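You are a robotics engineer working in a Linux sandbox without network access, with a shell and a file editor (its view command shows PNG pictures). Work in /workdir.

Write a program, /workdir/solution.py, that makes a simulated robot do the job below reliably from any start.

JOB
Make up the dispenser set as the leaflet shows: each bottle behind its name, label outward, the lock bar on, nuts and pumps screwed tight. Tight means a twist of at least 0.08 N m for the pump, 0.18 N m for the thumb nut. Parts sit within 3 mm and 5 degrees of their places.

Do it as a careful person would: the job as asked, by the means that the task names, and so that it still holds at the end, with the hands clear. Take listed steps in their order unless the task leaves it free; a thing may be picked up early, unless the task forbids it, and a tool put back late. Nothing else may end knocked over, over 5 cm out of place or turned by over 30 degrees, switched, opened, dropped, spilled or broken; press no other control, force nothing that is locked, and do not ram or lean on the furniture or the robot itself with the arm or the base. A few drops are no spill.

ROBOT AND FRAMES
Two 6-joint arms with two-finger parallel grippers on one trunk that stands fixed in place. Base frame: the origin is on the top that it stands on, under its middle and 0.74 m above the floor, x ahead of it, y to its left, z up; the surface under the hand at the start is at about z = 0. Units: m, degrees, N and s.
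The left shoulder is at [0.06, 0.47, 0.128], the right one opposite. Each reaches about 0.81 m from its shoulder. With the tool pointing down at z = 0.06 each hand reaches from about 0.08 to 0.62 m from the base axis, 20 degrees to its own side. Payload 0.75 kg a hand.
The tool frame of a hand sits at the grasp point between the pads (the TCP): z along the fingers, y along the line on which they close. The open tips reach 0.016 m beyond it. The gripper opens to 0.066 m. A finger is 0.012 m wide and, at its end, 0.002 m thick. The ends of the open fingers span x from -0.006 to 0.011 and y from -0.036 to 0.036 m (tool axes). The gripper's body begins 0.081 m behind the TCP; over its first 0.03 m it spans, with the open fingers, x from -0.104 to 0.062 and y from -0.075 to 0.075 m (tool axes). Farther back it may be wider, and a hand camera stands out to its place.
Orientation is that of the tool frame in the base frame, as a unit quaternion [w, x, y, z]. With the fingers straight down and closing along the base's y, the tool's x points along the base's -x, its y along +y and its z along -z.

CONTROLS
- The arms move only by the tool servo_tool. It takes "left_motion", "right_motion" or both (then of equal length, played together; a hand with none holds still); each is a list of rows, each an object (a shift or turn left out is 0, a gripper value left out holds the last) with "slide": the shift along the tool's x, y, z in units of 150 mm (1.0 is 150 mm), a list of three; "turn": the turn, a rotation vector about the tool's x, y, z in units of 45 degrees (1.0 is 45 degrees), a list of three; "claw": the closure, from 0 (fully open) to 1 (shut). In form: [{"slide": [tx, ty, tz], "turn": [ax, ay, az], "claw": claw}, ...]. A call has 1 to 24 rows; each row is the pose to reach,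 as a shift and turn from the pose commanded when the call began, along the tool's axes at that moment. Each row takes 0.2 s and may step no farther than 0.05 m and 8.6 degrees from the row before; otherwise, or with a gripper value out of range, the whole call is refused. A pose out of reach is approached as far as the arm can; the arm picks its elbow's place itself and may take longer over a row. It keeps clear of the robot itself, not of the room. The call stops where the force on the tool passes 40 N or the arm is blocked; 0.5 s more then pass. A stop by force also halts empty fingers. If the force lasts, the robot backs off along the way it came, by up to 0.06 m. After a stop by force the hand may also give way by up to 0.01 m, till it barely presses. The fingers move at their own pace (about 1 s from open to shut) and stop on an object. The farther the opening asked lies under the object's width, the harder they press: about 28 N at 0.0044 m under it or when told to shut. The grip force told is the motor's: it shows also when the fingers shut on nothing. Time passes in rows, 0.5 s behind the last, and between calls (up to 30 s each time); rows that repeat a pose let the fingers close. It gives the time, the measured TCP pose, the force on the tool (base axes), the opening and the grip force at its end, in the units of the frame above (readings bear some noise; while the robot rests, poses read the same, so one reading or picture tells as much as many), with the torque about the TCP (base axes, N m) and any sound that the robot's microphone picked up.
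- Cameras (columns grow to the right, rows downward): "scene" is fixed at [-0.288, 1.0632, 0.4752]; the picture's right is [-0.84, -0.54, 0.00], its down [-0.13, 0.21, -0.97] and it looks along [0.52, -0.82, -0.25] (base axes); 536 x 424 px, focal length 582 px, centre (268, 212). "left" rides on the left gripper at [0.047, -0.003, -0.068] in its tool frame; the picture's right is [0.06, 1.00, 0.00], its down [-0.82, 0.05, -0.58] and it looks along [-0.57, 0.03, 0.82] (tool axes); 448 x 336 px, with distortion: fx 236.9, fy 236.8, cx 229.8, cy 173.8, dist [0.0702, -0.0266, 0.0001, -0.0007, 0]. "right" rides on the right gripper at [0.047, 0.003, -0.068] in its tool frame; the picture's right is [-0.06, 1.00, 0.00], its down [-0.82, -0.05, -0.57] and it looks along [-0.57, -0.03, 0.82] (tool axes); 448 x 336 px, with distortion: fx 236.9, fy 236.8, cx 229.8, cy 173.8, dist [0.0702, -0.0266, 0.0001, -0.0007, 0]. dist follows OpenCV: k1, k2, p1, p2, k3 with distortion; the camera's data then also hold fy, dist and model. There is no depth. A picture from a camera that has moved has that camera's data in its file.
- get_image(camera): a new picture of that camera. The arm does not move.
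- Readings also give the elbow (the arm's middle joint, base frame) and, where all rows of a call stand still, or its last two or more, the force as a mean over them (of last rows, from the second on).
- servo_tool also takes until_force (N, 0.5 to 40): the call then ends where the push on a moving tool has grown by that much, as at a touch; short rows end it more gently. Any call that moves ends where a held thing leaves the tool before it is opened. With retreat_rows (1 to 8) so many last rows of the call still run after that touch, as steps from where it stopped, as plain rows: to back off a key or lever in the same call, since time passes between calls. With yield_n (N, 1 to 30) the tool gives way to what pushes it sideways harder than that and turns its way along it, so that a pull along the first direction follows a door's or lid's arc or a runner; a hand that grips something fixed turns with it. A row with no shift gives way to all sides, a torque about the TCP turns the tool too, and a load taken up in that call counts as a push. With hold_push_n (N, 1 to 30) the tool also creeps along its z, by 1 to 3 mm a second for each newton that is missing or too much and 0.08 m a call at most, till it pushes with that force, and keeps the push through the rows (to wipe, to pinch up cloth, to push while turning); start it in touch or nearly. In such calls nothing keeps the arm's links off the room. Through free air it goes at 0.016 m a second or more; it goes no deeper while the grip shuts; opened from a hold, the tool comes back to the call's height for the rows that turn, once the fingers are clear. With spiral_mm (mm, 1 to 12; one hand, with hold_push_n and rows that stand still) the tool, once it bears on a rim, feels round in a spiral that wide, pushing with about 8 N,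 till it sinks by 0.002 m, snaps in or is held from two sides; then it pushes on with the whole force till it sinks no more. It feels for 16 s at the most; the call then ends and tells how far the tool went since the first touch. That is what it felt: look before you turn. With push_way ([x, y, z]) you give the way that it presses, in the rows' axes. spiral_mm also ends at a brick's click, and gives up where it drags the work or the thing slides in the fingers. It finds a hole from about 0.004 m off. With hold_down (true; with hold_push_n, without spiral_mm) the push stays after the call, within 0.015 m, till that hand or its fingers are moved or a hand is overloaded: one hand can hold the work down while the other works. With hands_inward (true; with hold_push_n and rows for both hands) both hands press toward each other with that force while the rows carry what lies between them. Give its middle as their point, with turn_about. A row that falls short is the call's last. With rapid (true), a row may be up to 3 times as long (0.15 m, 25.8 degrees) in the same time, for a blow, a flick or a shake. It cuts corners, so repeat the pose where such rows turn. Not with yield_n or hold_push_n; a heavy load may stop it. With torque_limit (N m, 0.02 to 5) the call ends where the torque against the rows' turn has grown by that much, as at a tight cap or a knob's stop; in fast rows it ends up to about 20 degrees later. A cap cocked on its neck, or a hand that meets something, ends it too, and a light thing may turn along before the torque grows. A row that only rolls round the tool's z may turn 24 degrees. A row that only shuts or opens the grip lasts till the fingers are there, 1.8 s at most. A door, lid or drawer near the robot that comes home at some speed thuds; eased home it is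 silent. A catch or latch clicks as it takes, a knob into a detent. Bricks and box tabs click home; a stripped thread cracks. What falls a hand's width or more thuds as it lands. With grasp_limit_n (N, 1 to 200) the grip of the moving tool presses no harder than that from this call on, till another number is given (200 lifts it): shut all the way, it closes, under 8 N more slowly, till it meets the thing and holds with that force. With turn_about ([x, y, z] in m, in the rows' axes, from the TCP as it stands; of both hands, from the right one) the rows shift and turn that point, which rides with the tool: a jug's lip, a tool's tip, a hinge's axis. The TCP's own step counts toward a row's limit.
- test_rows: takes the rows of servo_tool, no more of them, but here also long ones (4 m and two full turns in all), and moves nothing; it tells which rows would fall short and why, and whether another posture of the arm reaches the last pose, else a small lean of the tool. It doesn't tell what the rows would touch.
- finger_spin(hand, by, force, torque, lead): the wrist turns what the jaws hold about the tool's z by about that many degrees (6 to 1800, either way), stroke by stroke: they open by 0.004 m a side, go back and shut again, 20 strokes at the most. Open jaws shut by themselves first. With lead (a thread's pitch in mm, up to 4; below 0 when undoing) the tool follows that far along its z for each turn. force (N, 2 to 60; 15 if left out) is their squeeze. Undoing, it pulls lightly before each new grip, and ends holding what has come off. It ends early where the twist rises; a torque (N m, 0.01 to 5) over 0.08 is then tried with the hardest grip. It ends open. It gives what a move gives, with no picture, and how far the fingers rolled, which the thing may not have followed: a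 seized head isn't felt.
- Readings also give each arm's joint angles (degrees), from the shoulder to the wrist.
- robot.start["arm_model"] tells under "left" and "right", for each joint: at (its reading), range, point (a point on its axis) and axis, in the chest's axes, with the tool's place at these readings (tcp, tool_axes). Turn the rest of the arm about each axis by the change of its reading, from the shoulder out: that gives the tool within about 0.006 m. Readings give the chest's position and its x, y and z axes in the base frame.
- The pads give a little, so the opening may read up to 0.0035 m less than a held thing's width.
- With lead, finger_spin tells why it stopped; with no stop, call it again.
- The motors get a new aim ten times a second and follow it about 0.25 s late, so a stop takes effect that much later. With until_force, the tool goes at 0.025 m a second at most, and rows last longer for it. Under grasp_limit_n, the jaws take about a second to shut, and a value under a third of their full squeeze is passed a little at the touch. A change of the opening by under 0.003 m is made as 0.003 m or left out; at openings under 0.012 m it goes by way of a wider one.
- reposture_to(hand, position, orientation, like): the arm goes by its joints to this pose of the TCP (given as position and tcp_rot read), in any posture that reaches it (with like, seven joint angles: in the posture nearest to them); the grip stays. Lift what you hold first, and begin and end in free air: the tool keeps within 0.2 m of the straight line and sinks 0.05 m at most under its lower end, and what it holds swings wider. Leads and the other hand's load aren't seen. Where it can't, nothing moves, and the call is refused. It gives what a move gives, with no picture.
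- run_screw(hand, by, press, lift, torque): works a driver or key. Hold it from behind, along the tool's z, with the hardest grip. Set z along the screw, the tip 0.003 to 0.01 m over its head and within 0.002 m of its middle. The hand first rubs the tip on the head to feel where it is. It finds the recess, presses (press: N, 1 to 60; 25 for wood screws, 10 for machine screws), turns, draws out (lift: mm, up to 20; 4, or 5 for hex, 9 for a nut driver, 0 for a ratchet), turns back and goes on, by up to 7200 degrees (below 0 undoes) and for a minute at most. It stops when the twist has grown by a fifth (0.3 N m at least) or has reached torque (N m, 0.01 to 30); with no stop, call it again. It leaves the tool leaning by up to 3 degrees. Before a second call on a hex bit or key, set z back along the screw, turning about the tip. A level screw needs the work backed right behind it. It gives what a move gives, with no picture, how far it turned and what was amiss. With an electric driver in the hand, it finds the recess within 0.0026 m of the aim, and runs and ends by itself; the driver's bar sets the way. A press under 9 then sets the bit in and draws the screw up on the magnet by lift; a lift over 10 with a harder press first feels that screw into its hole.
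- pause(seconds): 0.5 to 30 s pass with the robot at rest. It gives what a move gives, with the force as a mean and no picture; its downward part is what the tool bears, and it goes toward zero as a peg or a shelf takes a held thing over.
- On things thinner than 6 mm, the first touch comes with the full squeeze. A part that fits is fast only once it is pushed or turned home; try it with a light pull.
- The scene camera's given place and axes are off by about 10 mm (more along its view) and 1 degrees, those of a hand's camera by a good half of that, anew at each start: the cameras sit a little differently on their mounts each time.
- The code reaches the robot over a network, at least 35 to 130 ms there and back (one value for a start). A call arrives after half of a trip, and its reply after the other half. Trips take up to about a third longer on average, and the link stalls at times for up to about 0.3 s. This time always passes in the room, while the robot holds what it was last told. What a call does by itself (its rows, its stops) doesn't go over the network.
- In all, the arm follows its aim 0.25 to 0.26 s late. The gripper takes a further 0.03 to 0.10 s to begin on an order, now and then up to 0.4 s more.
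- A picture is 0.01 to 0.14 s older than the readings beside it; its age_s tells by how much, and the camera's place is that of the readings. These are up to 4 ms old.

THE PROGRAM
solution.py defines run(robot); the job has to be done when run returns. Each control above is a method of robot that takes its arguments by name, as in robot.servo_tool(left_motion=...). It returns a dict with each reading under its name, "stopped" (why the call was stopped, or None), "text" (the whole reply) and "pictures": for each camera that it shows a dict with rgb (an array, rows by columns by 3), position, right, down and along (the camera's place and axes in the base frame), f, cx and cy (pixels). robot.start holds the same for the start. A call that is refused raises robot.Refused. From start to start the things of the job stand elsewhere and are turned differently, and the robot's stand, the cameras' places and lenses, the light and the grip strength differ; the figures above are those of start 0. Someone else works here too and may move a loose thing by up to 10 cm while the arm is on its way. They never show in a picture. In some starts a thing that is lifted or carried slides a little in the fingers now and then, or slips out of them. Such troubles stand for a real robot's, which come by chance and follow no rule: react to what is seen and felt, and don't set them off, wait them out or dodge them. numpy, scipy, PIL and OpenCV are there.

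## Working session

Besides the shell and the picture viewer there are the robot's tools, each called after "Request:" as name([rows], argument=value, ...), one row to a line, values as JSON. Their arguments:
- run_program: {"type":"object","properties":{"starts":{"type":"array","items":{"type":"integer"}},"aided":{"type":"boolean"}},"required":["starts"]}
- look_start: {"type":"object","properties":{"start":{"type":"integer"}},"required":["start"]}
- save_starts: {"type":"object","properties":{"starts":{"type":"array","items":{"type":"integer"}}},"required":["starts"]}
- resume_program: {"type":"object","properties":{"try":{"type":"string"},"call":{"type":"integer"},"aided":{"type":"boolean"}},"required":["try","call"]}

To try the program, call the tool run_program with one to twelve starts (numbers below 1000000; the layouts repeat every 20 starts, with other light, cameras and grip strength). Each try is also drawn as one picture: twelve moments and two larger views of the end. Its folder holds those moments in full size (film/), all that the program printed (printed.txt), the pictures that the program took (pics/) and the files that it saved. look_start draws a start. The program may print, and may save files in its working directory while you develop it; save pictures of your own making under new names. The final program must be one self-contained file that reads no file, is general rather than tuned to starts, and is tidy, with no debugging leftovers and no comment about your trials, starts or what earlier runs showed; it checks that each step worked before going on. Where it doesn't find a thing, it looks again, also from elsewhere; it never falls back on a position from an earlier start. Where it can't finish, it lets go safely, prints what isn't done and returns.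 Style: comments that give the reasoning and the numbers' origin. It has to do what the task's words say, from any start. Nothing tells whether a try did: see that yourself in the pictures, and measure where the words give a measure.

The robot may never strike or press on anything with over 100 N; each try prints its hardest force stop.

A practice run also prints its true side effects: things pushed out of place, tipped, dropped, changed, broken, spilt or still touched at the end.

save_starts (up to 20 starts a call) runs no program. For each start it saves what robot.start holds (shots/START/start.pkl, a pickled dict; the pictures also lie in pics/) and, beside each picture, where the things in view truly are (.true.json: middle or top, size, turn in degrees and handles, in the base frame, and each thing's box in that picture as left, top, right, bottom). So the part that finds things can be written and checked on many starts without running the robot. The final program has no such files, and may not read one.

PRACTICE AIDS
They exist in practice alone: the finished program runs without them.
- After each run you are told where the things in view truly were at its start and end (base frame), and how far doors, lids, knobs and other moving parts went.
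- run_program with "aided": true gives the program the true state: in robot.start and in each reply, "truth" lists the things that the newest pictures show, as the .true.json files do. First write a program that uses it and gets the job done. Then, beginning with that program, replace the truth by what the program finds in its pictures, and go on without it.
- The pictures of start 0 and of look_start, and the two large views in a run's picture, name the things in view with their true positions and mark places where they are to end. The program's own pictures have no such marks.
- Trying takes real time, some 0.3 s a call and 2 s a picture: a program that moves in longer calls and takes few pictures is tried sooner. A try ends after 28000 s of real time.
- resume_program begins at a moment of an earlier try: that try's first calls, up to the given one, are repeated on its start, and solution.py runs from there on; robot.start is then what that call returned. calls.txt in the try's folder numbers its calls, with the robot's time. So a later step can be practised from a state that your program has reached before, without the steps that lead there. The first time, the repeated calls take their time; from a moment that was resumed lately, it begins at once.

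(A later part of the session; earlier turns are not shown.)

```bash
cd /workdir; sed -n 300,365p dev/s50_arm.py; cat dev/s90_nuts.py
```

```text
                    step[3:] *= 1 - 2 * np.pi / length(step[3:])
                turn = step[3:]
                rows.append({"slide": (step[:3] / SLIDE).tolist(), "turn": (turn / TURN).tolist()})
                if opening is not None:
                    rows[-1]["claw"] = float(np.clip(1 - opening / GAPE, 0, 1))
            self.aim, start = aim, T
            reply = self.call("servo_tool", **{self.side + "_motion": rows}, **options)
            if reply["halted"]:
                break
        return reply

    def leg(self, start, end, pace):
        """Read poses from one set of angles to another, in a straight line if the wall allows."""
        # Turning as the joints would takes the wrist the way round that it can go.
        blend = [self.joints.forward(start + s * (end - start))[0] for s in np.linspace(0, 1, 7)]
        turn = 6 * max(length(six(inverse(a) @ b)[3:]) for a, b in zip(blend, blend[1:]))
        way = blend[-1][:3, 3] - blend[0][:3, 3]
        limit = min(ELBOW_LIMIT, self.joints.rightmost(start), self.joints.rightmost(end))
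        fewest = int(max(length(way) / pace, turn / (8 * DEG))) + 1     # a row may turn 8.6 degrees
        for count in range(fewest, 4 * fewest + 1, fewest):
            poses = blend[:1]
            for s in np.arange(1, count + 1) / count:
                angles = start + s * (end - start)
                T = self.joints.forward(angles)[0]
                T[:3, 3] = blend[0][:3, 3] + s * way
                poses.append(self.skirting(T, angles, limit))
            if all(length((b - a)[:3, 3]) < 0.045 for a, b in zip(poses, poses[1:])):
                break
        return poses[1:]

    def go(self, *targets, opening=None, pace=None):
        """Move in straight lines through these true poses."""
        pace = pace or (0.022 if self.held else 0.035)      # m a row, of 0.05 allowed
        if self.adrift:
            self.relax()
        # What has been learnt of the sag holds only nearby.
        self.sag *= np.exp(-length(targets[-1][:3, 3] - self.pose[:3, 3]) / 0.5)
        poses, aim, before = [], self.aim, self.joints.angles
        for T in targets:
            angles = self.solve(T)
            if angles is None:
                note("unreachable", T=T)  #DEV
                raise Trouble(f"the {self.side} hand cannot reach {T[:3, 3].round(3)}")
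            new_aim = angles + self.hanging(angles) + PLAY * np.clip((angles - before) / (0.1 * DEG), -1, 1)
            poses += self.leg(aim, new_aim, pace)
            aim, before = new_aim, angles
        was = self.joints.angles  #DEV
        reply = self.play_rows(poses + poses[-1:], aim, opening)    # a still row to come to rest
        note("go", side=self.side, T=targets[-1], at=self.pose, stopped=reply["halted"], arm=self, before=was)  #DEV
        if reply["halted"]:
            raise Trouble(f"the {self.side} arm was stopped: {reply['halted'][:80]}")

    def settle(self, T, within=1.5 * MM, points=((0, 0, 0),), tries=6, height=2.5 * MM):
        """Correct in free air till these points (tool axes) are within so much of where T
        puts them, sideways and in height. The joints stick and slip by 0.2 degrees,
        so this takes a few goes; it tells whether it got there."""
        for attempt in range(tries + 1):
            off = carry(self.pose, points) - carry(T, points)
            if np.linalg.norm(off[:, :2], axis=1).max() < within and abs(off[:, 2].mean()) < height:
                return True
            if attempt == tries:
                return False
            self.go(T)
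            # In free air the hand never rests so high, and friction reads as 16 N at the most.
            if self.pose[2, 3] > T[2, 3] + 0.01 or length(self.force) > 24:
                raise Trouble(f"something is in the way of the {self.side} hand")


# ---------------------------------------------------------------- nuts and pumps

class Thread:
    """How a part screws on (mm). It rests at rim over its place when it misses the
    thread's end, and at start when it has dropped onto the thread."""

    def __init__(self, lead, start, rim, tight):
        self.lead, self.start, self.rim = mm(lead, start, rim)
        self.tight = tight                          # N m, as the task asks
        self.turn = 2 * np.pi * start / lead        # from start to tight


THREADS = {NUT: Thread(lead=1, start=6, rim=12, tight=0.18),
           PUMP: Thread(lead=4, start=8, rim=NECK_RIM / MM, tight=0.08)}
PUMP_SEAT = 120.5 * MM  # the collar's foot when it is tight, over the stand's foot
PUMP_TOP = 39.5 * MM    # the head's top, over the collar's foot
# Grips on the roll's axis. A nut carried by its upper 8 mm stays upright when it is
# pushed from below; turning is done with the tips 5 mm over the part's foot.
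CARRY_GRIP = mm(0, 0, 26)
TURN_GRIP = mm(0, 0, 21)
TWIST_NOISE = 0.06      # N m; three times the scatter of the torque readings
SLIDING = 0.145         # N m; about what a weak grip passes on while its pads slide


class ScrewWork(BarWork):
    """Putting nuts and pumps on their threads, and screwing them tight."""

    def drops_on(self, arm):
        """Tell whether the held part is seen to drop onto its thread. There is under 1 mm of play,
        less than the arm can aim, so the part is set on the rim and feels its way round."""
        thing, thread = arm.held, THREADS[arm.held.kind]
        arm.go(self.hand_for(arm, thing.goal, thread.rim + 20 * MM), pace=0.005)
        arm.settle(self.hand_for(arm, thing.goal, thread.rim + 20 * MM), 3 * MM, height=4 * MM)
        self.measure(arm)
        arm.settle(self.hand_for(arm, thing.goal, thread.rim + 8 * MM), 1 * MM, [thing.at[:3, 3]], 5)
        arm.go(self.hand_for(arm, thing.goal, thread.rim), pace=0.002)
        if length(self.measure(arm)[0, :2]) > 3.5 * MM:
            return False
        # A harder push than 2 N would tip the part between the fingertips.
        arm.call("servo_tool", **{arm.side + "_motion": [{}] * 4}, hold_push_n=2, spiral_mm=3)
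        self.measure(arm)       # a part that has tipped takes two looks to follow
        off = self.measure(arm)[0]
        dropped = off[2] < (thread.start + thread.rim) / 2
        return dropped and length(off[:2]) < 6 * MM and tilt_of(thing.pose) < 12 * DEG

    def caught(self, arm):
        """Lift a held part off its thread if it is near it, and tell whether it is held back.
        A slight turn makes it catch, and a long pull would lift the whole set. So it is
        first turned back, and the soft arm is then asked for 0.025 m only."""
        if arm.held.kind not in THREADS or length(self.astray(arm.held)[0]) > 0.025:
            return False
        arm.relax()
        arm.roll(float(np.clip(-ROLL - arm.rolled, -30 * DEG, 0)), 6 * DEG)
        level = arm.pose[2, 3]
        arm.go(arm.aloft(arm.pose, level + 0.025), pace=0.003)
        note("caught", name=arm.held.name, rose=(arm.pose[2, 3] - level) / MM)  #DEV
        return arm.pose[2, 3] < level + 0.015       # friction and sag take up to 0.008 m

    def hang_on(self, arm):
        """Get the held part onto its thread, and let go."""
        for attempt in range(4):
            if self.caught(arm):
                return self.leave_on_thread(arm)
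            if attempt:
                self.measure(arm)
                if tilt_of(DOWN @ arm.held.at) > 6 * DEG:       # it has tipped, and needs a new grip
                    break
            if self.drops_on(arm):
                return self.leave_on_thread(arm)
        raise Trouble(f"the {arm.held.name} does not go onto its thread")

    def leave_on_thread(self, arm):
        """Let go of a part at the start of its thread."""
        thing = arm.held
        arm.relax()
        arm.set_fingers(thing.kind.opening)
        arm.held, thing.turned = None, 0.0
        self.on_thread(thing, yaw_of(thing.pose))

    def stands_under(self, thing, height):
        """Whether a part was seen upright over its place, and less than so high over it."""
        off = self.astray(thing)[0]
        return length(off[:2]) < 9 * MM and -0.01 < off[2] < height and tilt_of(thing.pose) < 6 * DEG

    def check_thread(self, thing):
        """A part that is found standing on its thread may be caught there. So it is to be
        screwed on as it stands, unless just that has failed."""
        if self.stands_under(thing, THREADS[thing.kind].start + 2 * MM) and not thing.spun:
            thing.turned = 0.0
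            self.on_thread(thing, yaw_of(thing.pose))
            note("standing on thread", name=thing.name)  #DEV
        thing.spun = False

    def miss(self, thing):
        """Give up on a part that does not show. For half a turn it can still come off its thread."""
        if thing.turned is not None and thing.turned < np.pi:
            thing.turned = None
        raise Trouble(f"the {thing.name} does not show as it was seen")

    def on_thread(self, thing, yaw):
        """Note the part as upright, with this yaw, and as high as its turns put it."""
        thread = THREADS[thing.kind]
        to_go = thread.start * max(0, 1 - thing.turned / thread.turn)
        height = (self.stand.pose @ thing.goal)[2, 3] + to_go
        at = inverse(self.stand.pose) @ upright(*thing.pose[:2, 3], height, yaw)
        thing.put(self.stand, at, spread_of(1, (0.5, 0.5, 3)))

    def rise_over(self, arm, pump):
        """Lift the open fingers clear of the nozzle, which they would turn back with them."""
        T = arm.eased(raised(arm.pose, pump.pose[2, 3] + PUMP_TOP + 0.03))     # the tips 0.014 m over it
        arm.go(T, pace=0.012)
        arm.settle(T, 8 * MM, height=5 * MM)

    def turn_back(self, arm, thing, low):
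        """Turn the open hand back about the part, as far as the angle low allows."""
        if thing.kind is NUT:
            return arm.roll(low - arm.rolled)
        # The nozzle has to lie between the fingers, one way or the other.
        heading = heading_of(-arm.pose[:3, 0])
        turn = low + (arm.rolled + heading - heading_of(thing.pose[:3, 1]) - low) % np.pi - arm.rolled
        self.rise_over(arm, thing)
        arm.roll(turn)
        arm.go(hand_pose(thing.pose[:3, 3] + TURN_GRIP + 5 * MM * UP, heading - turn), pace=0.008)

    def centre_on(self, arm, thing, point=(0, 0, 0)):
        """Centre this point of the hand on the part by eye, and shut the fingers."""
        thing.loosen(spread_of((2, 2, 1), 0))   # what counts here is its place from the hand
        self.track(arm.view(), thing, 0.4)
        T = hand_pose(thing.pose[:3, 3] + TURN_GRIP, heading_of(-arm.pose[:3, 0])) @ pose(-np.array(point))
        arm.settle(T, 1.2 * MM, tries=5, height=2 * MM)
        arm.slacken()
        self.grasp(arm, thing)

    def turn_on(self, arm, thing, angle, pace, **options):
        """Turn the gripped part. The hand goes down with the thread, or it would draw a bottle up.
        Tells the twist beyond the joint's friction at the end, and whether the turn was stopped."""
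        before = arm.rolled
        reply = arm.roll(angle, pace, THREADS[thing.kind].lead * angle / (2 * np.pi), **options)
        thing.turned += arm.rolled - before
        self.on_thread(thing, yaw_of(thing.pose) - (arm.rolled - before))
        note("stroke", by=(arm.rolled - before) / DEG, total=thing.turned / DEG, torque=reply[arm.side + "_wrist_torque"][2], opening=arm.opening)  #DEV
        return reply[arm.side + "_wrist_torque"][2] - np.median(arm.idle), reply["stopped"]

    def stroke(self, arm, thing, high):
        """Turn up to the angle high, and tell whether the twist rose on the way. A stop comes
        a row or two late, so the last 60 degrees go slowly."""
        thread = THREADS[thing.kind]
        while high - arm.rolled > 15 * DEG:
            fast = thread.turn - 60 * DEG - thing.turned
            angle, pace = (fast, 12 * DEG) if fast > 15 * DEG else (65 * DEG, 3 * DEG)
            angle = min(angle, high - arm.rolled)
            twist, stopped = self.turn_on(arm, thing, angle, pace, torque_limit=0.07)
            if stopped or twist > TWIST_NOISE:
                return True
            arm.idle.append(twist + np.median(arm.idle))
        return False

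    def tighten(self, arm, thing):
        """Turn on in steps of 3 degrees, and tell the highest twist. It goes on to twice what
        is asked, or till the pads have slid for 9 degrees: sliding, they roll off the part."""
        tight, twists = THREADS[thing.kind].tight, [0.0]
        self.centre_on(arm, thing, PADS)
        while len(twists) < 12 and max(twists) < 2 * tight and sum(np.array(twists) > SLIDING) < 4:
            twists.append(self.turn_on(arm, thing, 3 * DEG, 3 * DEG)[0])
        note("tighten", twists=np.array(twists), friction=float(np.median(arm.idle)))  #DEV
        arm.set_fingers(thing.kind.opening)
        return max(twists)

    def screw(self, arm, thing):
        """Run the part down its thread stroke by stroke, and tighten it."""
        thread, peaks, retreats = THREADS[thing.kind], [], 0
        low, high = arm.roll_range()
        high -= 35 * DEG        # kept in hand for tightening
        note("range", low=low / DEG, high=high / DEG)  #DEV
        for _ in range(40):
            if thing.turned > 1.5 * thread.turn or len(peaks) == 6:
                break
            self.turn_back(arm, thing, low)
            self.centre_on(arm, thing)
            risen = self.stroke(arm, thing, high)
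            self.stand.loosen(NUDGE)
            # If the twist rises too soon, the part may have jammed askew. But where backing
            # off twice changes nothing, it is more likely that its turns are miscounted.
            if risen and thing.turned < 0.75 * thread.turn and retreats < 2:
                self.turn_on(arm, thing, max(low - arm.rolled, -thing.turned - 45 * DEG), 12 * DEG)
                thing.turned, risen, retreats = max(0, thing.turned), False, retreats + 1
            arm.set_fingers(thing.kind.opening)
            if risen:
                peaks.append(self.tighten(arm, thing))
                # A twist that is only just enough has to be read in three grips.
                if peaks[-1] > thread.tight + TWIST_NOISE or sum(np.array(peaks) > thread.tight) == 3:
                    note("screwed", total=thing.turned / DEG)  #DEV
                    return self.leave_tight(arm, thing)
        if not 0 < thing.turned <= 1.5 * thread.turn:       # it is not on its thread
            thing.turned, thing.spun = None, True
        raise Trouble(f"the {thing.name} does not get tight")

    def leave_tight(self, arm, thing):
        """Count a tight part as done, if its turns or else its height show that it is right down."""
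        thread = THREADS[thing.kind]
        thing.goal = upright(*thing.goal[:3, 3], yaw_of(thing.at))
        self.withdraw(arm)
        if thing.turned < 0.75 * thread.turn:
            self.survey_stand(arm, self.stand.middle, 1)
            self.hunt(thing, thing.middle)
            if not self.stands_under(thing, thread.start / 2):
                raise Trouble(f"the {thing.name} has jammed on its thread")
        self.join(thing)

    def return_to(self, thing):
        """Come back to a part that is already on its thread, with the hand that is nearer to it."""
        arm = min(self.arms, key=lambda arm: arm.overreach(hand_pose(thing.pose[:3, 3] + TURN_GRIP, 0)))
        heading = self.outward(arm, thing.middle)
        if thing.kind is PUMP:
            heading += wrap(heading_of(thing.pose[:3, 1]) - heading, np.pi)
        T = hand_pose(thing.pose[:3, 3] + TURN_GRIP, heading)
        self.travel(arm, arm.eased(raised(T, self.ceiling(arm))), thing.kind.opening)
        view = arm.view()
        if not self.track_stand(view, GLIMPSE) or not self.track(view, thing, 0.4):
            self.miss(thing)
        arm.go(hand_pose(thing.pose[:3, 3] + TURN_GRIP + 5 * MM * UP, heading), pace=0.008)
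        return arm

    def set_nut(self, nut, end):
        """Screw a nut onto the stud at this end, or go on with one that is already on it."""
        arm = self.left
        if nut.turned is None:
            nut.goal = pose((end, 0, BAR_SEAT + BAR_THICKNESS))
            self.locate(arm, nut, self.nuts)
            self.check_thread(nut)
        if nut.turned is None:
            outward = self.outward(arm, nut.middle) - yaw_of(nut.pose)
            grips = [hand_pose(CARRY_GRIP, outward + turn) for turn in sorted(wrap(HEADINGS), key=abs)]
            self.take(nut, [arm], grips)
            # It is put on with the camera looking across the stand, which then shows on both sides.
            across = wrap(yaw_of(self.stand.pose), np.pi) - 90 * DEG - yaw_of(self.stand.pose)
            nut.goal = upright(*nut.goal[:3, 3], across - heading_of(-nut.at[0, :3]))
            self.travel(arm, self.hand_for(arm, nut.goal, 0.04))
            self.measure(arm)
            self.hang_on(arm)
        else:
            arm = self.return_to(nut)
        self.screw(arm, nut)

    def find_nozzle(self, view, pump):
        """Turn the pump's frame to where the picture shows all three edges of its nozzle.
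        Those score over 0.8; the nozzle's shadow, or its mirror image in the bar, under 0.7."""
        def clearness(at):
            edges = [view.visible_edges(edge, at, 1.5)[1:] for edge in NOZZLE]
            if any(len(pixels) < 3 for pixels, _, _ in edges):
                return 0.0
            return np.prod([view.steps(*edge, 2)[1].max(1).mean() for edge in edges])

        turns, now = np.arange(0, 360, 4) * DEG, pump.seen_from(view.arm.camera)
        scores = np.array([clearness(now @ upright(0, 0, 0, turn)) for turn in turns])
        best = turns[scores.argmax()]
        rival = scores[np.abs(wrap(turns - best)) > 20 * DEG].max()
        note("nozzle", turn=best / DEG, best=float(scores.max()), other=float(rival))  #DEV
        if scores.max() < max(0.75, 1.15 * rival):
            return False
        pump.turn(best)
        pump.loosen(spread_of(0, (0, 0, 4)))
        return True

    def aim_nozzle(self, pump):
        """Look straight down on a standing pump, which shows where its nozzle points."""
        for heading in (0, 90, -60):
            view = self.peer(carry(pump.pose, mm(0, 0, 30)), heading * DEG, 0.14, -10 * DEG)
            if view is None:
                continue
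            if pump.turned is not None:
                self.track_stand(view, GLIMPSE)
                self.on_thread(pump, yaw_of(pump.pose))
            pump.loosen(spread_of((3, 3, 4), (0.5, 0.5, 3)))
            if self.track(view, pump, 0.4) and self.find_nozzle(view, pump):
                self.track(view, pump)
                return
        self.miss(pump)

    def feed_tube(self, arm, goal):
        """Lower the held pump's tube through the neck, whose bore leaves it 5 mm of play."""
        pump = arm.held

        def at(height):     # of the collar over the neck
            return self.hand_for(arm, goal, NECK_RIM + height, (0, 0, -min(height, TUBE)))

        self.travel(arm, at(TUBE + 0.02))
        if tilt_of(DOWN @ pump.at) > 10 * DEG:      # the collar may then hide the tube from this hand
            self.watch(arm)
        for _ in range(4):
            self.measure(arm)
            arm.settle(at(TUBE + 0.011), 1.5 * MM, [carry(pump.at, (0, 0, -TUBE))])
            self.measure(arm)
            off = carry(pump.seen_from(self.stand), (0, 0, -TUBE)) - goal[:3, 3]
            if length(off[:2]) < 2.5 * MM:
                return arm.go(at(TUBE), at(0.06), at(0.04), pace=0.005)
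        raise Trouble("the pump's tube cannot be brought over the neck")

    def set_down(self, arm, at):
        """A pump cannot stand on the top, but it can be left in its bottle's neck."""
        pump = arm.held
        if pump.kind is not PUMP or length(at[:3, 3] - carry(self.stand.pose, pump.goal[:3, 3])) > 0.05:
            return super().set_down(arm, at)
        goal = upright(*pump.goal[:3, 3], yaw_of(at) - yaw_of(self.stand.pose))
        self.feed_tube(arm, goal)
        self.measure(arm)
        arm.go(self.hand_for(arm, goal, NECK_RIM), pace=0.004)
        if (np.abs(self.measure(arm)[0]) > mm(8, 8, 22)).any():
            raise Trouble("the pump's tube has missed the neck")
        self.open_hand(arm, None, PUMP.opening)

    def set_pump(self, pump, bottle):
        """Screw a pump onto this bottle, or go on with one that is already on it."""
        arm = self.right
        if pump.turned is None:
            # Its thread has two whole turns, so put on facing front it ends about as in the leaflet.
            pump.goal = pose((bottle.goal[0, 3], 0, PUMP_SEAT))
            self.locate(arm, pump, [self.rack, *self.pumps])
            self.check_thread(pump)
        if tilt_of(pump.pose) < 20 * DEG:
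            self.aim_nozzle(pump)
        if pump.turned is None:
            in_neck = (np.abs(self.astray(pump)[0]) < mm(10, 10, 25)).all()
            grips = [hand_pose(TURN_GRIP, h * DEG) for h in (90, -90)]
            grips.sort(key=lambda grip: (self.stand.pose @ pump.goal @ grip)[1, 0])
            for yaw in (0, 20, -20):    # the wrist's roll may end just short of facing front
                pump.goal = upright(*pump.goal[:3, 3], yaw * DEG)
                if any(self.serves(arm, pump, grip) for grip in grips):
                    break
            self.take(pump, [arm], grips, 0.02 if in_neck else TUBE + 0.01, [self.stand.pose @ pump.goal])
            if not in_neck:
                self.feed_tube(arm, pump.goal)
            self.hang_on(arm)
        else:
            arm = self.return_to(pump)
        self.screw(arm, pump)
```

```bash
cd /workdir; cat dev/s86_bottles.py dev/s88_bar.py; grep -n "class Thing" -A60 dev/s40_belief.py; grep -n "MAST" dev/*.py | head
```

```text
# ---------------------------------------------------------------- names and bottles

# Points on a name's plate (stand's frame), and in lines across a bottle's label.
NAME_PLATE = np.array(list(itertools.product(range(-24, 25, 3), (-40,), (14, 17, 20, 23, 26)))) * MM
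LABEL = np.array([[(x, -24, z) for x in range(-13, 14, 2)] for z in range(42, 76)]) * MM
LETTERS = 0.12      # a line of letters is darker than the paper by over this share


class BottleWork(Salvage):
    """Putting each bottle behind its name, label outward."""

    def read_names(self):
        """Find the side that bears the names. Each name's plate has its bottle's colour."""
        stand = self.stand
        for lean, arm in itertools.product((25, 35, 15), self.arms):
            view = self.look_at(arm, stand.middle, -arm.sign * 90 * DEG, 0.25, lean * DEG)
            if view is None or not self.track_stand(view):
                continue
            if arm.camera.seen_from(stand)[1, 3] > 0:
                stand.turn(np.pi)
            # The top's glow tints this face, so the plates are compared with the wood
            # beside them: green is about 0.15 less red, orange 0.25 more.
            at = stand.seen_from(arm.camera)
            *plates, wood = [view.redness(carry(at, NAME_PLATE + (x, 0, 0)))
                             for x in (-PITCH, 0, PITCH, 0.11)]
            note("names", plates=np.array(plates) - wood)  #DEV
            green, orange = np.argmin(plates), np.argmax(plates)
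            if plates[green] < wood - 0.06 and plates[orange] > wood + 0.08:
                for bottle, k in zip(self.bottles, (green, 3 - green - orange, orange)):
                    bottle.goal = pose(((k - 1) * PITCH, 0, POCKET_FLOOR))
                return
        raise Trouble("the names on the stand were not found")

    def lettering(self, view, bottle):
        """For each face in sight, by its turn from the front: how much darker the line
        of the name (0.058 m up) is than the blank lines over and under it."""
        at, screens, found = bottle.seen_from(view.arm.camera), Group(self.screens(bottle)), {}
        eye = inverse(at)[:3, 3]
        for turn in np.arange(4) * np.pi / 2:
            face = upright(0, 0, 0, turn)
            points = carry(face, LABEL)
            pixels, shown = view.in_view(carry(at, points))
            shown &= ~screens.hides(eye, points.reshape(-1, 3)).reshape(shown.shape)
            columns = shown.all(0)
            slant = -unit(eye - points.mean((0, 1))) @ face[:3, 1]
            if slant < 0.12 or columns.mean() < 0.5:
                continue
            lines = cv2.remap(view.tones[..., 0].copy(), pixels.astype(np.float32), None, cv2.INTER_LINEAR)
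            lines = np.convolve(lines[:, columns].mean(1), np.ones(3) / 3, "valid")
            darker = max(1 - lines[k] / min(lines[:k].max(), lines[k:].max()) for k in range(10, 22))
            if darker > LETTERS or slant > 0.3:     # at a glance, letters may blur away
                found[turn] = darker
        note("lettering", name=bottle.name, faces={round(t / DEG): round(float(v), 3) for t, v in found.items()})  #DEV
        return found

    def find_label(self, bottle):
        """By how much the label is turned from the bottle's front. The faces are looked at one
        by one, till it is seen or three are blank. The first is the one nearest to the arm, or in
        the stand the outward one: along the row, a neighbour's edge could pass for letters."""
        faces, facing = {}, yaw_of(bottle.pose) + np.pi / 2     # the heading from which its front is seen
        in_stand = length(self.astray(bottle)[0]) < 0.03
        first = yaw_of(self.stand.pose) + np.pi / 2 if in_stand else np.pi / 8
        turns = sorted(np.arange(4) * np.pi / 2, key=lambda turn: abs(wrap(facing + turn - first)))
        for turn, lean in itertools.product(turns, (8, 25)):
            if turn in faces:
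                continue
            view = self.peer(bottle.middle, facing + turn, 0.26, lean * DEG)
            if view is not None and self.track(view, bottle, 0.4):
                faces.update(self.lettering(view, bottle))
            if max(faces.values(), default=0) > LETTERS:
                return max(faces, key=faces.get)
        if len(faces) == 3:
            return next(turn for turn in turns if turn not in faces)
        raise Trouble(f"the label of the {bottle.name} was not found")

    def set_bottle(self, bottle):
        """Put the bottle into its pocket, and see that it is down and shows its label."""
        self.locate(self.left, bottle, self.bottles)
        if tilt_of(bottle.pose) < 35 * DEG:
            bottle.turn(self.find_label(bottle))
        if not self.sits(bottle):
            # The tips go 0.018 m under the shoulder, no more, so as to fit between two bottles.
            # Looking across the stand, the camera sees it on both sides of the bottle.
            grips = [grip_at(0, BOTTLE_SHOULDER - 2 * MM, h * DEG) for h in (90, -90, 0, 180)]
            arm = self.take(bottle, self.arms, grips)
            self.bring(arm, 0.06)
            self.enter(arm, 28 * MM, DECK - POCKET_FLOOR, 2.2 * MM, (6 * MM, 3 * MM))
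            self.seat(arm)
            self.release(arm, 55 * MM)
            if self.find_label(bottle) != 0:
                raise Trouble(f"the label of the {bottle.name} does not face outward")
        self.join(bottle)


# ---------------------------------------------------------------- the lock bar

class BarWork(BottleWork):
    """Laying the lock bar over necks and studs."""

    def set_bar(self):
        bar = self.bar
        bar.goal = pose((0, 0, BAR_SEAT))
        self.locate(self.right, bar, [self.rack, bar, *self.pumps])
        if abs(wrap(yaw_of(bar.pose) - yaw_of(self.stand.pose))) > 90 * DEG:    # its ends are alike
            bar.turn(np.pi)
        if not self.sits(bar):
            # The tips end flush with its underside, where they will come between two bottles.
            grips = [grip_at(x, 16 * MM, h * DEG) for x in BAR_GRIPS for h in (0, 180)]
            grips.sort(key=lambda g: (-min(self.clearance(bar.pose @ g, BAR.opening, bar), 8 * MM),
                                      (bar.pose @ g)[0, 0] > 0))
            arm = self.take(bar, self.arms[::-1], grips)
            self.bring(arm, 0.05)
            # The necks stand 0.027 m over its seat and guide it to the studs.
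            self.enter(arm, 34 * MM, STUD_TIP - BAR_SEAT, 4 * MM, (3 * MM, 2 * MM), 1 * DEG)
            self.seat(arm)
            self.release(arm, BAR.opening)
        self.join(bar)
93:class Thing(Frame):
94-    """A part of the set, and how far the work on it has got."""
95-
96-    def __init__(self, belief, name, kind, colour):
97-        super().__init__(belief)
98-        self.name, self.kind, self.colour = name, kind, colour
99-        self.known = False      # whether it has a pose of its own
100-        self.placed = False     # whether it is done with, and counts as part of the stand
101-        self.goal = None        # its place on the stand
102-        self.home = None        # where it was first taken from
103-        self.touched = False    # whether a hand has been at it, so that it may lie in any way
104-        self.turned = None      # how far it has been screwed on, once it is on its thread
105-        self.spun = False       # whether it has just been turned without taking its thread
106-
107-    @property
108-    def middle(self):
109-        return carry(self.pose, self.kind.middle)
110-
111-    @property
112-    def shape(self):
113-        """What shows of it: all, unless it stands in a holder."""
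114-        held = self.parent is not None and not isinstance(self.parent, Thing)
115-        return self.kind.whole if held or tilt_of(self.pose) > 20 * DEG else self.kind.shape
116-
117-    def turn(self, angle):
118-        """Take another side for its front; the thing itself stays as it is."""
119-        half = upright(0, 0, 0, angle)
120-        self.at = self.at @ half
121-        back = adjoint(inverse(half))
122-        self.belief.cov[self.span] = back @ self.belief.cov[self.span]
123-        self.belief.cov[:, self.span] = self.belief.cov[:, self.span] @ back.T
dev/s30_parts.py:91:MAST = Rod(0, 0, 0.05, 0, 0.3)      # the robot's camera mast, as wide as its foot
dev/s60_scene.py:247:        return np.vstack([MAST.skin] + [carry(part.pose, part.kind.skin) for part in parts])
dev/s80_stand.py:96:            rooms = gap(at, np.zeros((1, 3))) - MAST.radius - 0.005, gap(at, self.trays) + 0.005
```

```bash
cd /workdir; grep -n "INJECTED\|TROUBLE\|DONE\|hunted" runs/078_start100/dev.txt | head -50; n=$(grep -n "INJECTED DROP pump" runs/078_start100/dev.txt | tail -1 | cut -d: -f1); sed -n "$((n-8)),$((n+70))p" runs/078_start100/dev.txt | cut -c1-220
```

```text
2:  0 DONE {'step': 'finding the left camera'}
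4:  0 DONE {'step': 'finding the right camera'}
35: 29 DONE {'step': 'bringing the stand within reach'}
44: 34 DONE {'step': 'reading the names'}
139: 89 DONE {'step': 'the shampoo bottle'}
211:134 DONE {'step': 'the conditioner bottle'}
281:177 DONE {'step': 'the body wash bottle'}
300:191 INJECTED DROP lock bar [389.4 -233.9 154.8] yaw -1.2 tilt 0.4
303:193 TROUBLE {'text': 'the right arm was stopped: injected'}
316:207 hunted {'name': 'lock bar', 'at': '[389.2 -236.5 23.0] yaw -177.5 tilt 6.3'}
389:248 DONE {'step': 'the lock bar'}
405:262 INJECTED DROP thumb nut [318.2 298.5 34.0] yaw -0.7 tilt 3.4
408:264 TROUBLE {'text': 'the left arm was stopped: injected'}
419:275 hunted {'name': 'thumb nut', 'at': '[318.2 297.7 3.1] yaw 1.2 tilt 3.5'}
538:381 DONE {'step': 'the first thumb nut'}
554:396 INJECTED DROP thumb nut [348.5 18.2 151.3] yaw -55.6 tilt 0.9
557:398 TROUBLE {'text': 'the left arm was stopped: injected'}
568:409 hunted {'name': 'thumb nut', 'at': '[448.9 80.0 5.3] yaw 94.1 tilt 53.5'}
593:431 TROUBLE {'text': 'the thumb nut had to be moved first'}
602:439 hunted {'name': 'thumb nut', 'at': '[419.7 305.5 3.9] yaw 0.9 tilt 2.3'}
727:550 DONE {'step': 'the second thumb nut'}
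752:569 INJECTED DROP pump [474.3 -326.3 185.0] yaw -90.4 tilt 0.7
755:571 TROUBLE {'text': 'the right arm was stopped: injected'}
780:596 TROUBLE {'text': 'the robot refused a move: row 21 steps farther than a row can; nothing moved'}
805:621 TROUBLE {'text': 'the robot refused a move: row 16 steps farther than a row can; nothing moved'}
829:645 TROUBLE {'text': 'the robot refused a move: row 16 steps farther than a row can; nothing moved'}
842:657 TROUBLE {'text': 'the left arm was stopped: left hand out of reach, approached as far as the arm can'}
849:663 TROUBLE {'text': 'the left arm was stopped: left hand out of reach, approached as far as the arm can'}
860:673 TROUBLE {'text': 'the left arm was stopped: left hand out of reach, approached as far as the arm can'}
874:687 TROUBLE {'text': 'the left arm was stopped: left hand out of reach, approached as far as the arm can'}
882:694 TROUBLE {'text': 'the right arm was stopped: right hand out of reach, approached as far as the arm can'}
896:707 TROUBLE {'text': 'the left arm was stopped: left hand out of reach, approached as far as the arm can'}
561    r OK  pump r0.78 m0.81 n106 c0.00 s0 [475.7 -325.8 97.6] yaw -90.5 tilt 0.4
562 r go [475.9 -325.8 118.6] hd -1 lean 0 off [-0.4 -1.1 -5.4] [-0.2 0.8 -0.3] F [1.4 0.2 1.9] lag [0.2 -0.6 0.2 0.1 -0.2 -0.4] mv [0.2 1.0 4.1 0.2 -5.2 0.0] 
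563 r go [475.9 -325.8 118.6] hd -1 lean 0 off [-0.9 -0.9 -5.9] [-0.3 0.9 0.0] F [-3.9 -1.0 -2.0] lag [0.1 -1.4 -0.4 -0.0 -0.3 -0.3] mv [0.1 0.0 0.0 -0.1 0.1 -0.2] 
564 r go [475.9 -325.8 118.6] hd -1 lean 0 off [0.6 -0.8 -5.9] [-0.2 0.6 0.0] F [0.3 -0.5 -1.8] lag [0.2 -1.8 -0.6 0.0 -0.0 0.5] mv [-0.0 0.0 -0.1 -0.0 -0.3 -0.0] 
565 r go [475.9 -325.8 118.6] hd -1 lean 0 off [0.6 -0.6 -4.1] [-0.2 0.3 0.0] F [4.8 1.6 -1.2] lag [0.2 -2.0 -0.3 0.1 0.3 0.5] mv [0.1 -0.2 -0.0 -0.1 0.0 0.1] 
566 r go [475.9 -325.8 118.6] hd -1 lean 0 off [-0.7 -0.9 -2.6] [-0.2 0.5 0.0] F [3.1 0.4 -2.2] lag [0.2 -2.1 -0.4 0.2 0.1 0.5] mv [-0.0 -0.3 0.1 0.0 0.3 -0.0] 
567 r go [475.9 -325.8 118.6] hd -1 lean 0 off [-0.2 -0.5 -0.4] [0.0 0.1 -0.5] F [0.2 -0.1 -2.9] lag [0.3 -2.0 -0.7 0.1 -0.1 0.2] mv [-0.0 -0.2 -0.1 0.1 -0.1 0.5] 
568 gripped {'opening': 0.0308, 'squeeze': 33.1}
569 INJECTED DROP pump [474.3 -326.3 185.0] yaw -90.4 tilt 0.7
570 CALL reposture_to {'hand': 'right', 'position': [0.46755447861952504, -0.3354854363684512, 0.21478074743961767], 'orientation': [-0.005334015235086586, -0.0021450193911944676, 0.9991169925439221, -0.04161949523086021
571 r go [476.4 -326.3 208.4] hd -1 lean 1 off [-2.6 0.1 -1.8] [-0.1 0.3 0.1] F [5.0 1.2 1.1] lag [0.1 -1.3 -0.3 0.0 -0.1 -0.0] mv [0.1 -2.2 -13.7 -0.0 16.2 0.0] injected
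571 TROUBLE {'text': 'the right arm was stopped: injected'}
572 l go [330.4 318.1 261.4] hd -0 lean 0 off [-1.6 0.7 -5.3] [0.1 0.1 0.0] F [-4.1 2.9 -3.1] lag [0.0 -0.1 -1.5 0.1 0.7 0.1] mv [0.1 -0.1 -3.6 -0.0 3.8 0.1] 
573 CALL reposture_to {'hand': 'right', 'position': [0.4669337598896892, -0.3353952465736299, 0.21556582587784182], 'orientation': [-0.005339356933000713, -0.0021453207187288616, 0.9991173465044028, -0.041610296568961605
575 l go [185.3 117.9 286.8] hd -70 lean 15 off [-0.2 1.7 -8.0] [1.1 0.2 0.2] F [-2.2 5.0 -3.7] lag [0.1 -0.3 -1.4 0.2 0.0 -0.5] mv [41.4 3.2 -6.8 -0.6 -10.6 -29.0] 
576    l OK  stand r0.73 m0.73 n552 c0.00 s2 [229.3 -1.6 2.5] yaw 10.3 tilt 0.3
577 l go [330.0 320.0 240.0] hd -0 lean 0 off [-4.0 0.4 -4.2] [0.3 0.5 0.1] F [-1.6 0.7 -0.5] lag [-0.4 -0.3 -0.7 0.1 0.3 -0.0] mv [-41.1 -4.3 11.5 0.1 6.7 29.3] 
578 r go [392.9 -354.1 205.6] hd 19 lean 12 off [-0.1 0.5 -3.1] [-0.0 0.4 0.1] F [3.6 1.3 1.3] lag [0.1 -1.1 -0.0 -0.1 0.0 0.1] mv [0.2 -24.8 33.0 -0.3 -20.9 -20.0] 
579    examine pump [163.2 -13.6 121.0] yaw 10.1 tilt 0.1 r0.00/v0.0
580 r go [419.7 -260.0 205.6] hd -51 lean 12 off [0.0 -2.3 2.3] [0.2 -0.2 -0.4] F [2.6 1.0 3.1] lag [0.4 -0.4 0.1 -0.0 -0.2 0.2] mv [16.2 18.4 -23.3 -11.6 15.5 87.3] 
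581    examine pump [379.9 -423.6 17.7] yaw 143.5 tilt 86.1 r0.56/v0.6/t1.0,9
582 r go [366.8 -377.2 173.4] hd -56 lean 12 off [0.5 4.1 -2.0] [-0.1 0.3 0.3] F [4.8 3.6 1.3] lag [-0.6 -1.8 0.6 -0.1 -0.2 -0.7] mv [-10.9 -17.2 28.1 -0.3 -11.6 -4.4] 
583    examine pump [163.2 -13.6 121.0] yaw 10.1 tilt 0.1 r0.00/v0.0 r0.00/v0.0
584 r go [383.7 -308.1 205.6] hd 27 lean 12 off [-1.3 -1.8 -0.8] [-0.0 0.2 -0.1] F [0.2 0.0 1.6] lag [0.3 -0.0 -0.1 -0.1 -0.2 0.1] mv [1.8 -0.1 -6.4 11.9 -3.9 -82.8] 
585    examine pump [163.2 -13.6 121.0] yaw 10.1 tilt 0.1 r0.00/v0.0
586 r go [375.3 -430.5 205.6] hd 7 lean 12 off [-1.6 0.1 -3.6] [-0.1 0.8 0.2] F [1.7 -0.2 2.0] lag [0.1 -0.4 -0.1 -0.1 -0.2 0.2] mv [-19.2 -7.9 8.4 -0.1 -0.0 0.1] 
587    examine pump [163.2 -13.6 121.0] yaw 10.1 tilt 0.1 r0.00/v0.0
588 r go [292.2 -355.0 205.6] hd 85 lean 12 off [-0.4 -2.0 -2.5] [-0.1 0.4 0.5] F [1.1 1.1 3.8] lag [0.5 -0.2 0.0 0.0 -0.2 0.5] mv [10.3 -7.1 6.0 11.1 8.2 -69.1] 
589    examine pump [163.2 -13.6 121.0] yaw 10.1 tilt 0.1 r0.00/v0.0
590 r go [227.4 -464.9 205.6] hd 32 lean 12 off [-1.4 1.1 -3.4] [-0.2 0.1 0.5] F [2.6 0.7 3.0] lag [-0.6 -0.4 -0.4 0.3 0.3 -0.4] mv [-24.2 -22.2 14.0 -3.9 3.0 30.0] 
591    examine pump [163.2 -13.6 121.0] yaw 10.1 tilt 0.1 r0.00/v0.0
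592 r go [396.5 -167.1 205.6] hd 42 lean 12 off [-1.1 -4.0 -7.6] [-1.0 0.9 -0.3] F [-2.0 -1.5 1.3] lag [0.3 -0.3 -0.5 0.1 -0.3 -0.0] mv [48.1 54.8 -48.8 -7.3 -7.4 38.9] 
593    examine pump [163.2 -13.6 121.0] yaw 10.1 tilt 0.1 r0.00/v0.0
594 r go [252.6 -181.0 205.6] hd 56 lean 12 off [0.1 -2.3 -6.8] [-1.0 0.6 -0.1] F [0.6 1.1 1.8] lag [0.2 -0.3 -0.3 0.0 -0.1 0.2] mv [14.3 -19.9 23.9 0.1 -4.2 -0.2] 
595    examine pump [163.2 -13.6 121.0] yaw 10.1 tilt 0.1 r0.00/v0.0
596 REFUSED servo_tool row 21 steps farther than a row can; nothing moved
596 TROUBLE {'text': 'the robot refused a move: row 21 steps farther than a row can; nothing moved'}
597 CALL reposture_to {'hand': 'right', 'position': [0.25569080156589175, -0.19478445077920853, 0.1957507815719175], 'orientation': [0.08039329671022173, -0.4862986163781126, 0.8700863784030088, -0.0005173686610626573], 
598 r go [330.0 -320.0 240.0] hd -0 lean 0 off [-4.8 -0.8 -3.7] [-0.3 0.5 0.3] F [-5.4 -2.1 -3.3] lag [-0.4 0.1 -1.6 0.0 0.3 0.3] mv [-26.8 -0.9 -7.3 0.1 19.4 29.2] 
599 l go [185.4 118.1 286.8] hd -70 lean 15 off [0.0 -0.4 -6.4] [1.1 0.2 0.2] F [-2.0 5.1 -3.4] lag [-0.0 -0.4 -0.7 0.2 -0.2 -0.7] mv [41.3 4.1 -11.8 -0.5 -6.7 -29.0] 
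600    l OK  stand r0.74 m0.74 n573 c0.00 s0 [228.5 -2.4 0.7] yaw 10.1 tilt 0.2
601 l go [330.0 320.0 240.0] hd -0 lean 0 off [-3.7 0.7 -2.8] [0.2 0.6 -0.2] F [-2.1 0.9 -0.6] lag [-0.3 -0.2 -0.4 0.0 -0.0 0.3] mv [-41.3 -4.2 11.8 0.3 6.9 28.6] 
602 r go [144.3 -96.8 205.6] hd 77 lean 12 off [0.7 -3.4 -7.8] [-1.4 0.2 -0.3] F [0.0 -1.7 1.4] lag [0.1 -0.1 -0.4 0.2 -0.3 -0.2] mv [47.8 7.2 0.1 -0.2 -18.5 -28.9] 
603    examine pump [4.7 -39.5 30.6] yaw 130.5 tilt 63.0 r0.44/v1.0/t1.0,9
604 r go [78.6 -24.3 212.1] hd 7 lean 12 off [0.5 -0.3 -9.4] [-1.3 0.3 -0.1] F [1.2 -7.3 -3.1] lag [0.3 -0.5 -0.8 -0.5 0.1 0.5] mv [15.6 19.8 -26.9 -11.5 18.0 85.2] 
605    examine pump [4.7 -39.5 30.6] yaw 130.5 tilt 63.0 r0.00/v0.0/t0.0,0
606 r go [185.8 -182.0 205.6] hd 122 lean 12 off [-2.4 -2.2 -8.2] [-1.4 0.5 0.5] F [1.5 3.5 1.5] lag [-0.3 -0.2 -0.5 0.3 -0.1 -0.3] mv [-32.7 -28.8 36.8 22.1 -12.2 -149.8] 
607    examine pump [14.2 43.1 39.2] yaw 159.3 tilt 47.8 r0.46/v0.8/t0.7,9
608 r go [330.0 -320.0 240.0] hd -0 lean 0 off [-1.9 1.1 -5.8] [-0.7 1.1 0.0] F [-4.1 -3.0 -3.0] lag [-0.5 -0.3 -0.8 0.0 -0.1 -0.0] mv [-30.6 2.8 -10.5 -10.8 13.0 94.0] 
609 l go [121.5 193.3 205.6] hd -77 lean 12 off [0.3 2.7 -4.2] [0.8 0.3 0.2] F [0.4 0.1 3.0] lag [0.3 0.2 -0.2 -0.1 -0.3 0.1] mv [48.0 -12.0 18.6 -0.1 -18.3 -29.0] 
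610    examine pump [117.1 -52.8 165.6] yaw 110.9 tilt 46.2 r0.57/v0.7/t1.0,5
611 l go [330.0 320.0 259.5] hd -0 lean 0 off [-2.6 0.4 -8.2] [0.8 1.2 -0.2] F [-4.9 2.5 -3.8] lag [-0.4 -0.0 -1.6 0.2 0.2 0.3] mv [-48.0 12.7 -22.0 -0.1 21.8 29.0] 
612 r go [72.2 -55.6 289.7] hd 18 lean 12 off [0.7 0.4 -10.4] [-1.4 -0.0 -0.5] F [1.7 -7.2 -5.0] lag [0.2 -0.3 -1.4 -0.2 0.3 -0.1] mv [64.3 19.7 -31.9 -11.7 9.2 44.9] 
613    examine pump [137.5 -20.1 19.0] yaw -96.9 tilt 90.0 r0.00/v0.0/t0.0,0 r0.00/v0.0/t0.0,0
614 r go [252.6 -181.0 205.6] hd 56 lean 12 off [-0.3 -0.7 -7.5] [-1.2 0.8 -0.1] F [0.1 1.9 2.5] lag [-0.0 -0.5 0.1 0.0 -0.3 -0.1] mv [-37.4 -19.8 39.5 11.6 -28.6 -74.1] 
615    examine pump [163.1 -13.6 121.0] yaw 10.1 tilt 0.1 r0.00/v0.0
616 r go [330.0 -320.0 240.0] hd -0 lean 0 off [-1.9 -1.8 -3.2] [0.1 0.3 0.2] F [-5.1 -2.0 -3.1] lag [0.2 -0.1 -1.3 -0.1 0.5 0.8] mv [-27.6 -1.0 -7.0 0.3 18.9 28.4] 
617 l go [252.7 181.0 205.6] hd -56 lean 12 off [0.5 2.1 -7.4] [0.9 0.5 0.3] F [-0.2 -1.4 3.2] lag [0.2 -0.2 -0.3 0.1 0.1 -0.1] mv [26.8 -0.4 11.2 -0.1 -23.2 -28.9] 
618    examine pump [163.1 -13.6 121.0] yaw 10.1 tilt 0.1 r0.00/v0.0
619 l go [330.0 320.0 240.0] hd -0 lean 0 off [-4.0 3.5 -3.8] [0.4 0.5 -0.2] F [-4.3 1.7 -3.0] lag [0.1 0.4 -1.7 0.2 0.2 0.8] mv [-27.2 -0.8 -6.9 0.1 19.4 28.3] 
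621 REFUSED servo_tool row 16 steps farther than a row can; nothing moved
621 TROUBLE {'text': 'the robot refused a move: row 16 steps farther than a row can; nothing moved'}
622 l go [185.3 118.2 286.8] hd -70 lean 15 off [1.8 0.2 -8.0] [1.3 0.3 -0.0] F [-1.7 4.6 -3.8] lag [0.3 -0.4 -0.9 0.0 -0.2 -0.1] mv [41.3 4.4 -11.8 -0.1 -7.0 -28.9] 
623    l OK  stand r0.72 m0.73 n574 c0.00 s1 [228.5 -1.1 0.9] yaw 10.2 tilt 0.1
624 l go [330.0 320.0 240.0] hd -0 lean 0 off [-3.0 1.0 -5.9] [0.7 0.9 -0.2] F [-3.4 1.1 -2.8] lag [-0.3 -0.5 -0.6 0.2 0.1 0.3] mv [-40.9 -3.9 11.7 -0.1 7.0 29.3] 
625 CALL reposture_to {'hand': 'right', 'position': [0.25819789274606886, -0.3543002822258439, 0.22110734671069043], 'orientation': [-0.02599742381480731, -0.345167673603586, 0.9364460273182065, 0.057028492650871176], 'l
626 r go [144.3 -96.8 205.6] hd 77 lean 12 off [-1.5 -5.3 -10.5] [-1.6 0.6 -0.4] F [-0.2 -3.4 -0.1] lag [0.0 0.1 -1.1 -0.2 -0.1 -0.3] mv [53.9 20.1 -14.0 -11.1 -16.4 16.3] 
627    examine pump [44.4 -17.1 29.0] yaw 99.7 tilt 40.2 r0.45/v1.0/t1.0,9
628 r go [78.5 -24.3 212.1] hd 7 lean 12 off [-0.4 -2.6 -9.7] [-1.3 0.1 -0.3] F [1.0 -6.3 -2.4] lag [0.1 -0.1 -1.6 -0.3 0.3 -0.1] mv [15.7 19.5 -26.8 -11.9 18.0 85.5] 
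629    examine pump [44.4 -17.1 29.0] yaw 99.7 tilt 40.2 r0.00/v0.0/t0.0,0
630 r go [185.8 -182.0 205.6] hd 122 lean 12 off [-0.7 -1.4 -9.0] [-1.4 0.6 0.4] F [0.5 2.0 1.2] lag [-0.1 -0.6 -0.3 0.2 -0.1 -0.1] mv [-33.2 -27.9 35.7 22.4 -12.0 -150.6] 
631    examine pump [0.4 68.7 23.4] yaw 34.2 tilt 81.1 r0.47/v0.7/t0.8,5
632 r go [330.0 -320.0 240.0] hd -0 lean 0 off [-0.1 -0.7 -9.3] [-0.7 1.3 -0.0] F [-4.5 -2.9 -4.2] lag [-0.0 -0.5 -1.3 -0.1 0.4 0.4] mv [-30.9 2.5 -9.7 -10.7 12.4 93.6] 
633 l go [121.5 193.3 205.6] hd -77 lean 12 off [-1.3 1.8 -6.5] [1.1 0.3 0.2] F [-0.5 -0.6 2.7] lag [-0.1 -0.1 -0.3 -0.0 -0.0 -0.3] mv [48.4 -12.1 18.6 0.0 -18.5 -28.7] 
634    examine pump [115.4 -48.4 165.1] yaw 77.0 tilt 49.2 r0.53/v0.8/t1.0,9
635 l go [330.0 320.0 256.0] hd -0 lean 0 off [-0.5 0.1 -5.7] [0.5 0.9 -0.3] F [-3.6 2.5 -4.0] lag [-0.1 -0.1 -1.0 0.1 0.2 0.7] mv [-48.6 12.4 -21.9 0.1 21.4 28.1] 
636 r go [71.5 -73.7 289.9] hd 17 lean 12 off [-0.4 -1.7 -8.5] [-1.1 0.2 -0.2] F [0.9 -6.0 -4.2] lag [0.2 0.3 -1.8 -0.4 0.5 0.0] mv [65.2 15.1 -26.8 -11.5 8.4 46.0] 
637    examine pump [166.0 -8.3 117.4] yaw 4.3 tilt 8.6 r0.00/v0.0 r0.34/v1.0
638 r go [252.6 -181.0 205.6] hd 56 lean 12 off [-1.0 -0.2 -9.1] [-1.1 0.8 0.0] F [2.4 3.2 1.2] lag [-0.1 -0.6 -0.2 -0.1 0.1 -0.1] mv [-37.8 -15.4 34.4 11.6 -27.8 -74.8] 
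```

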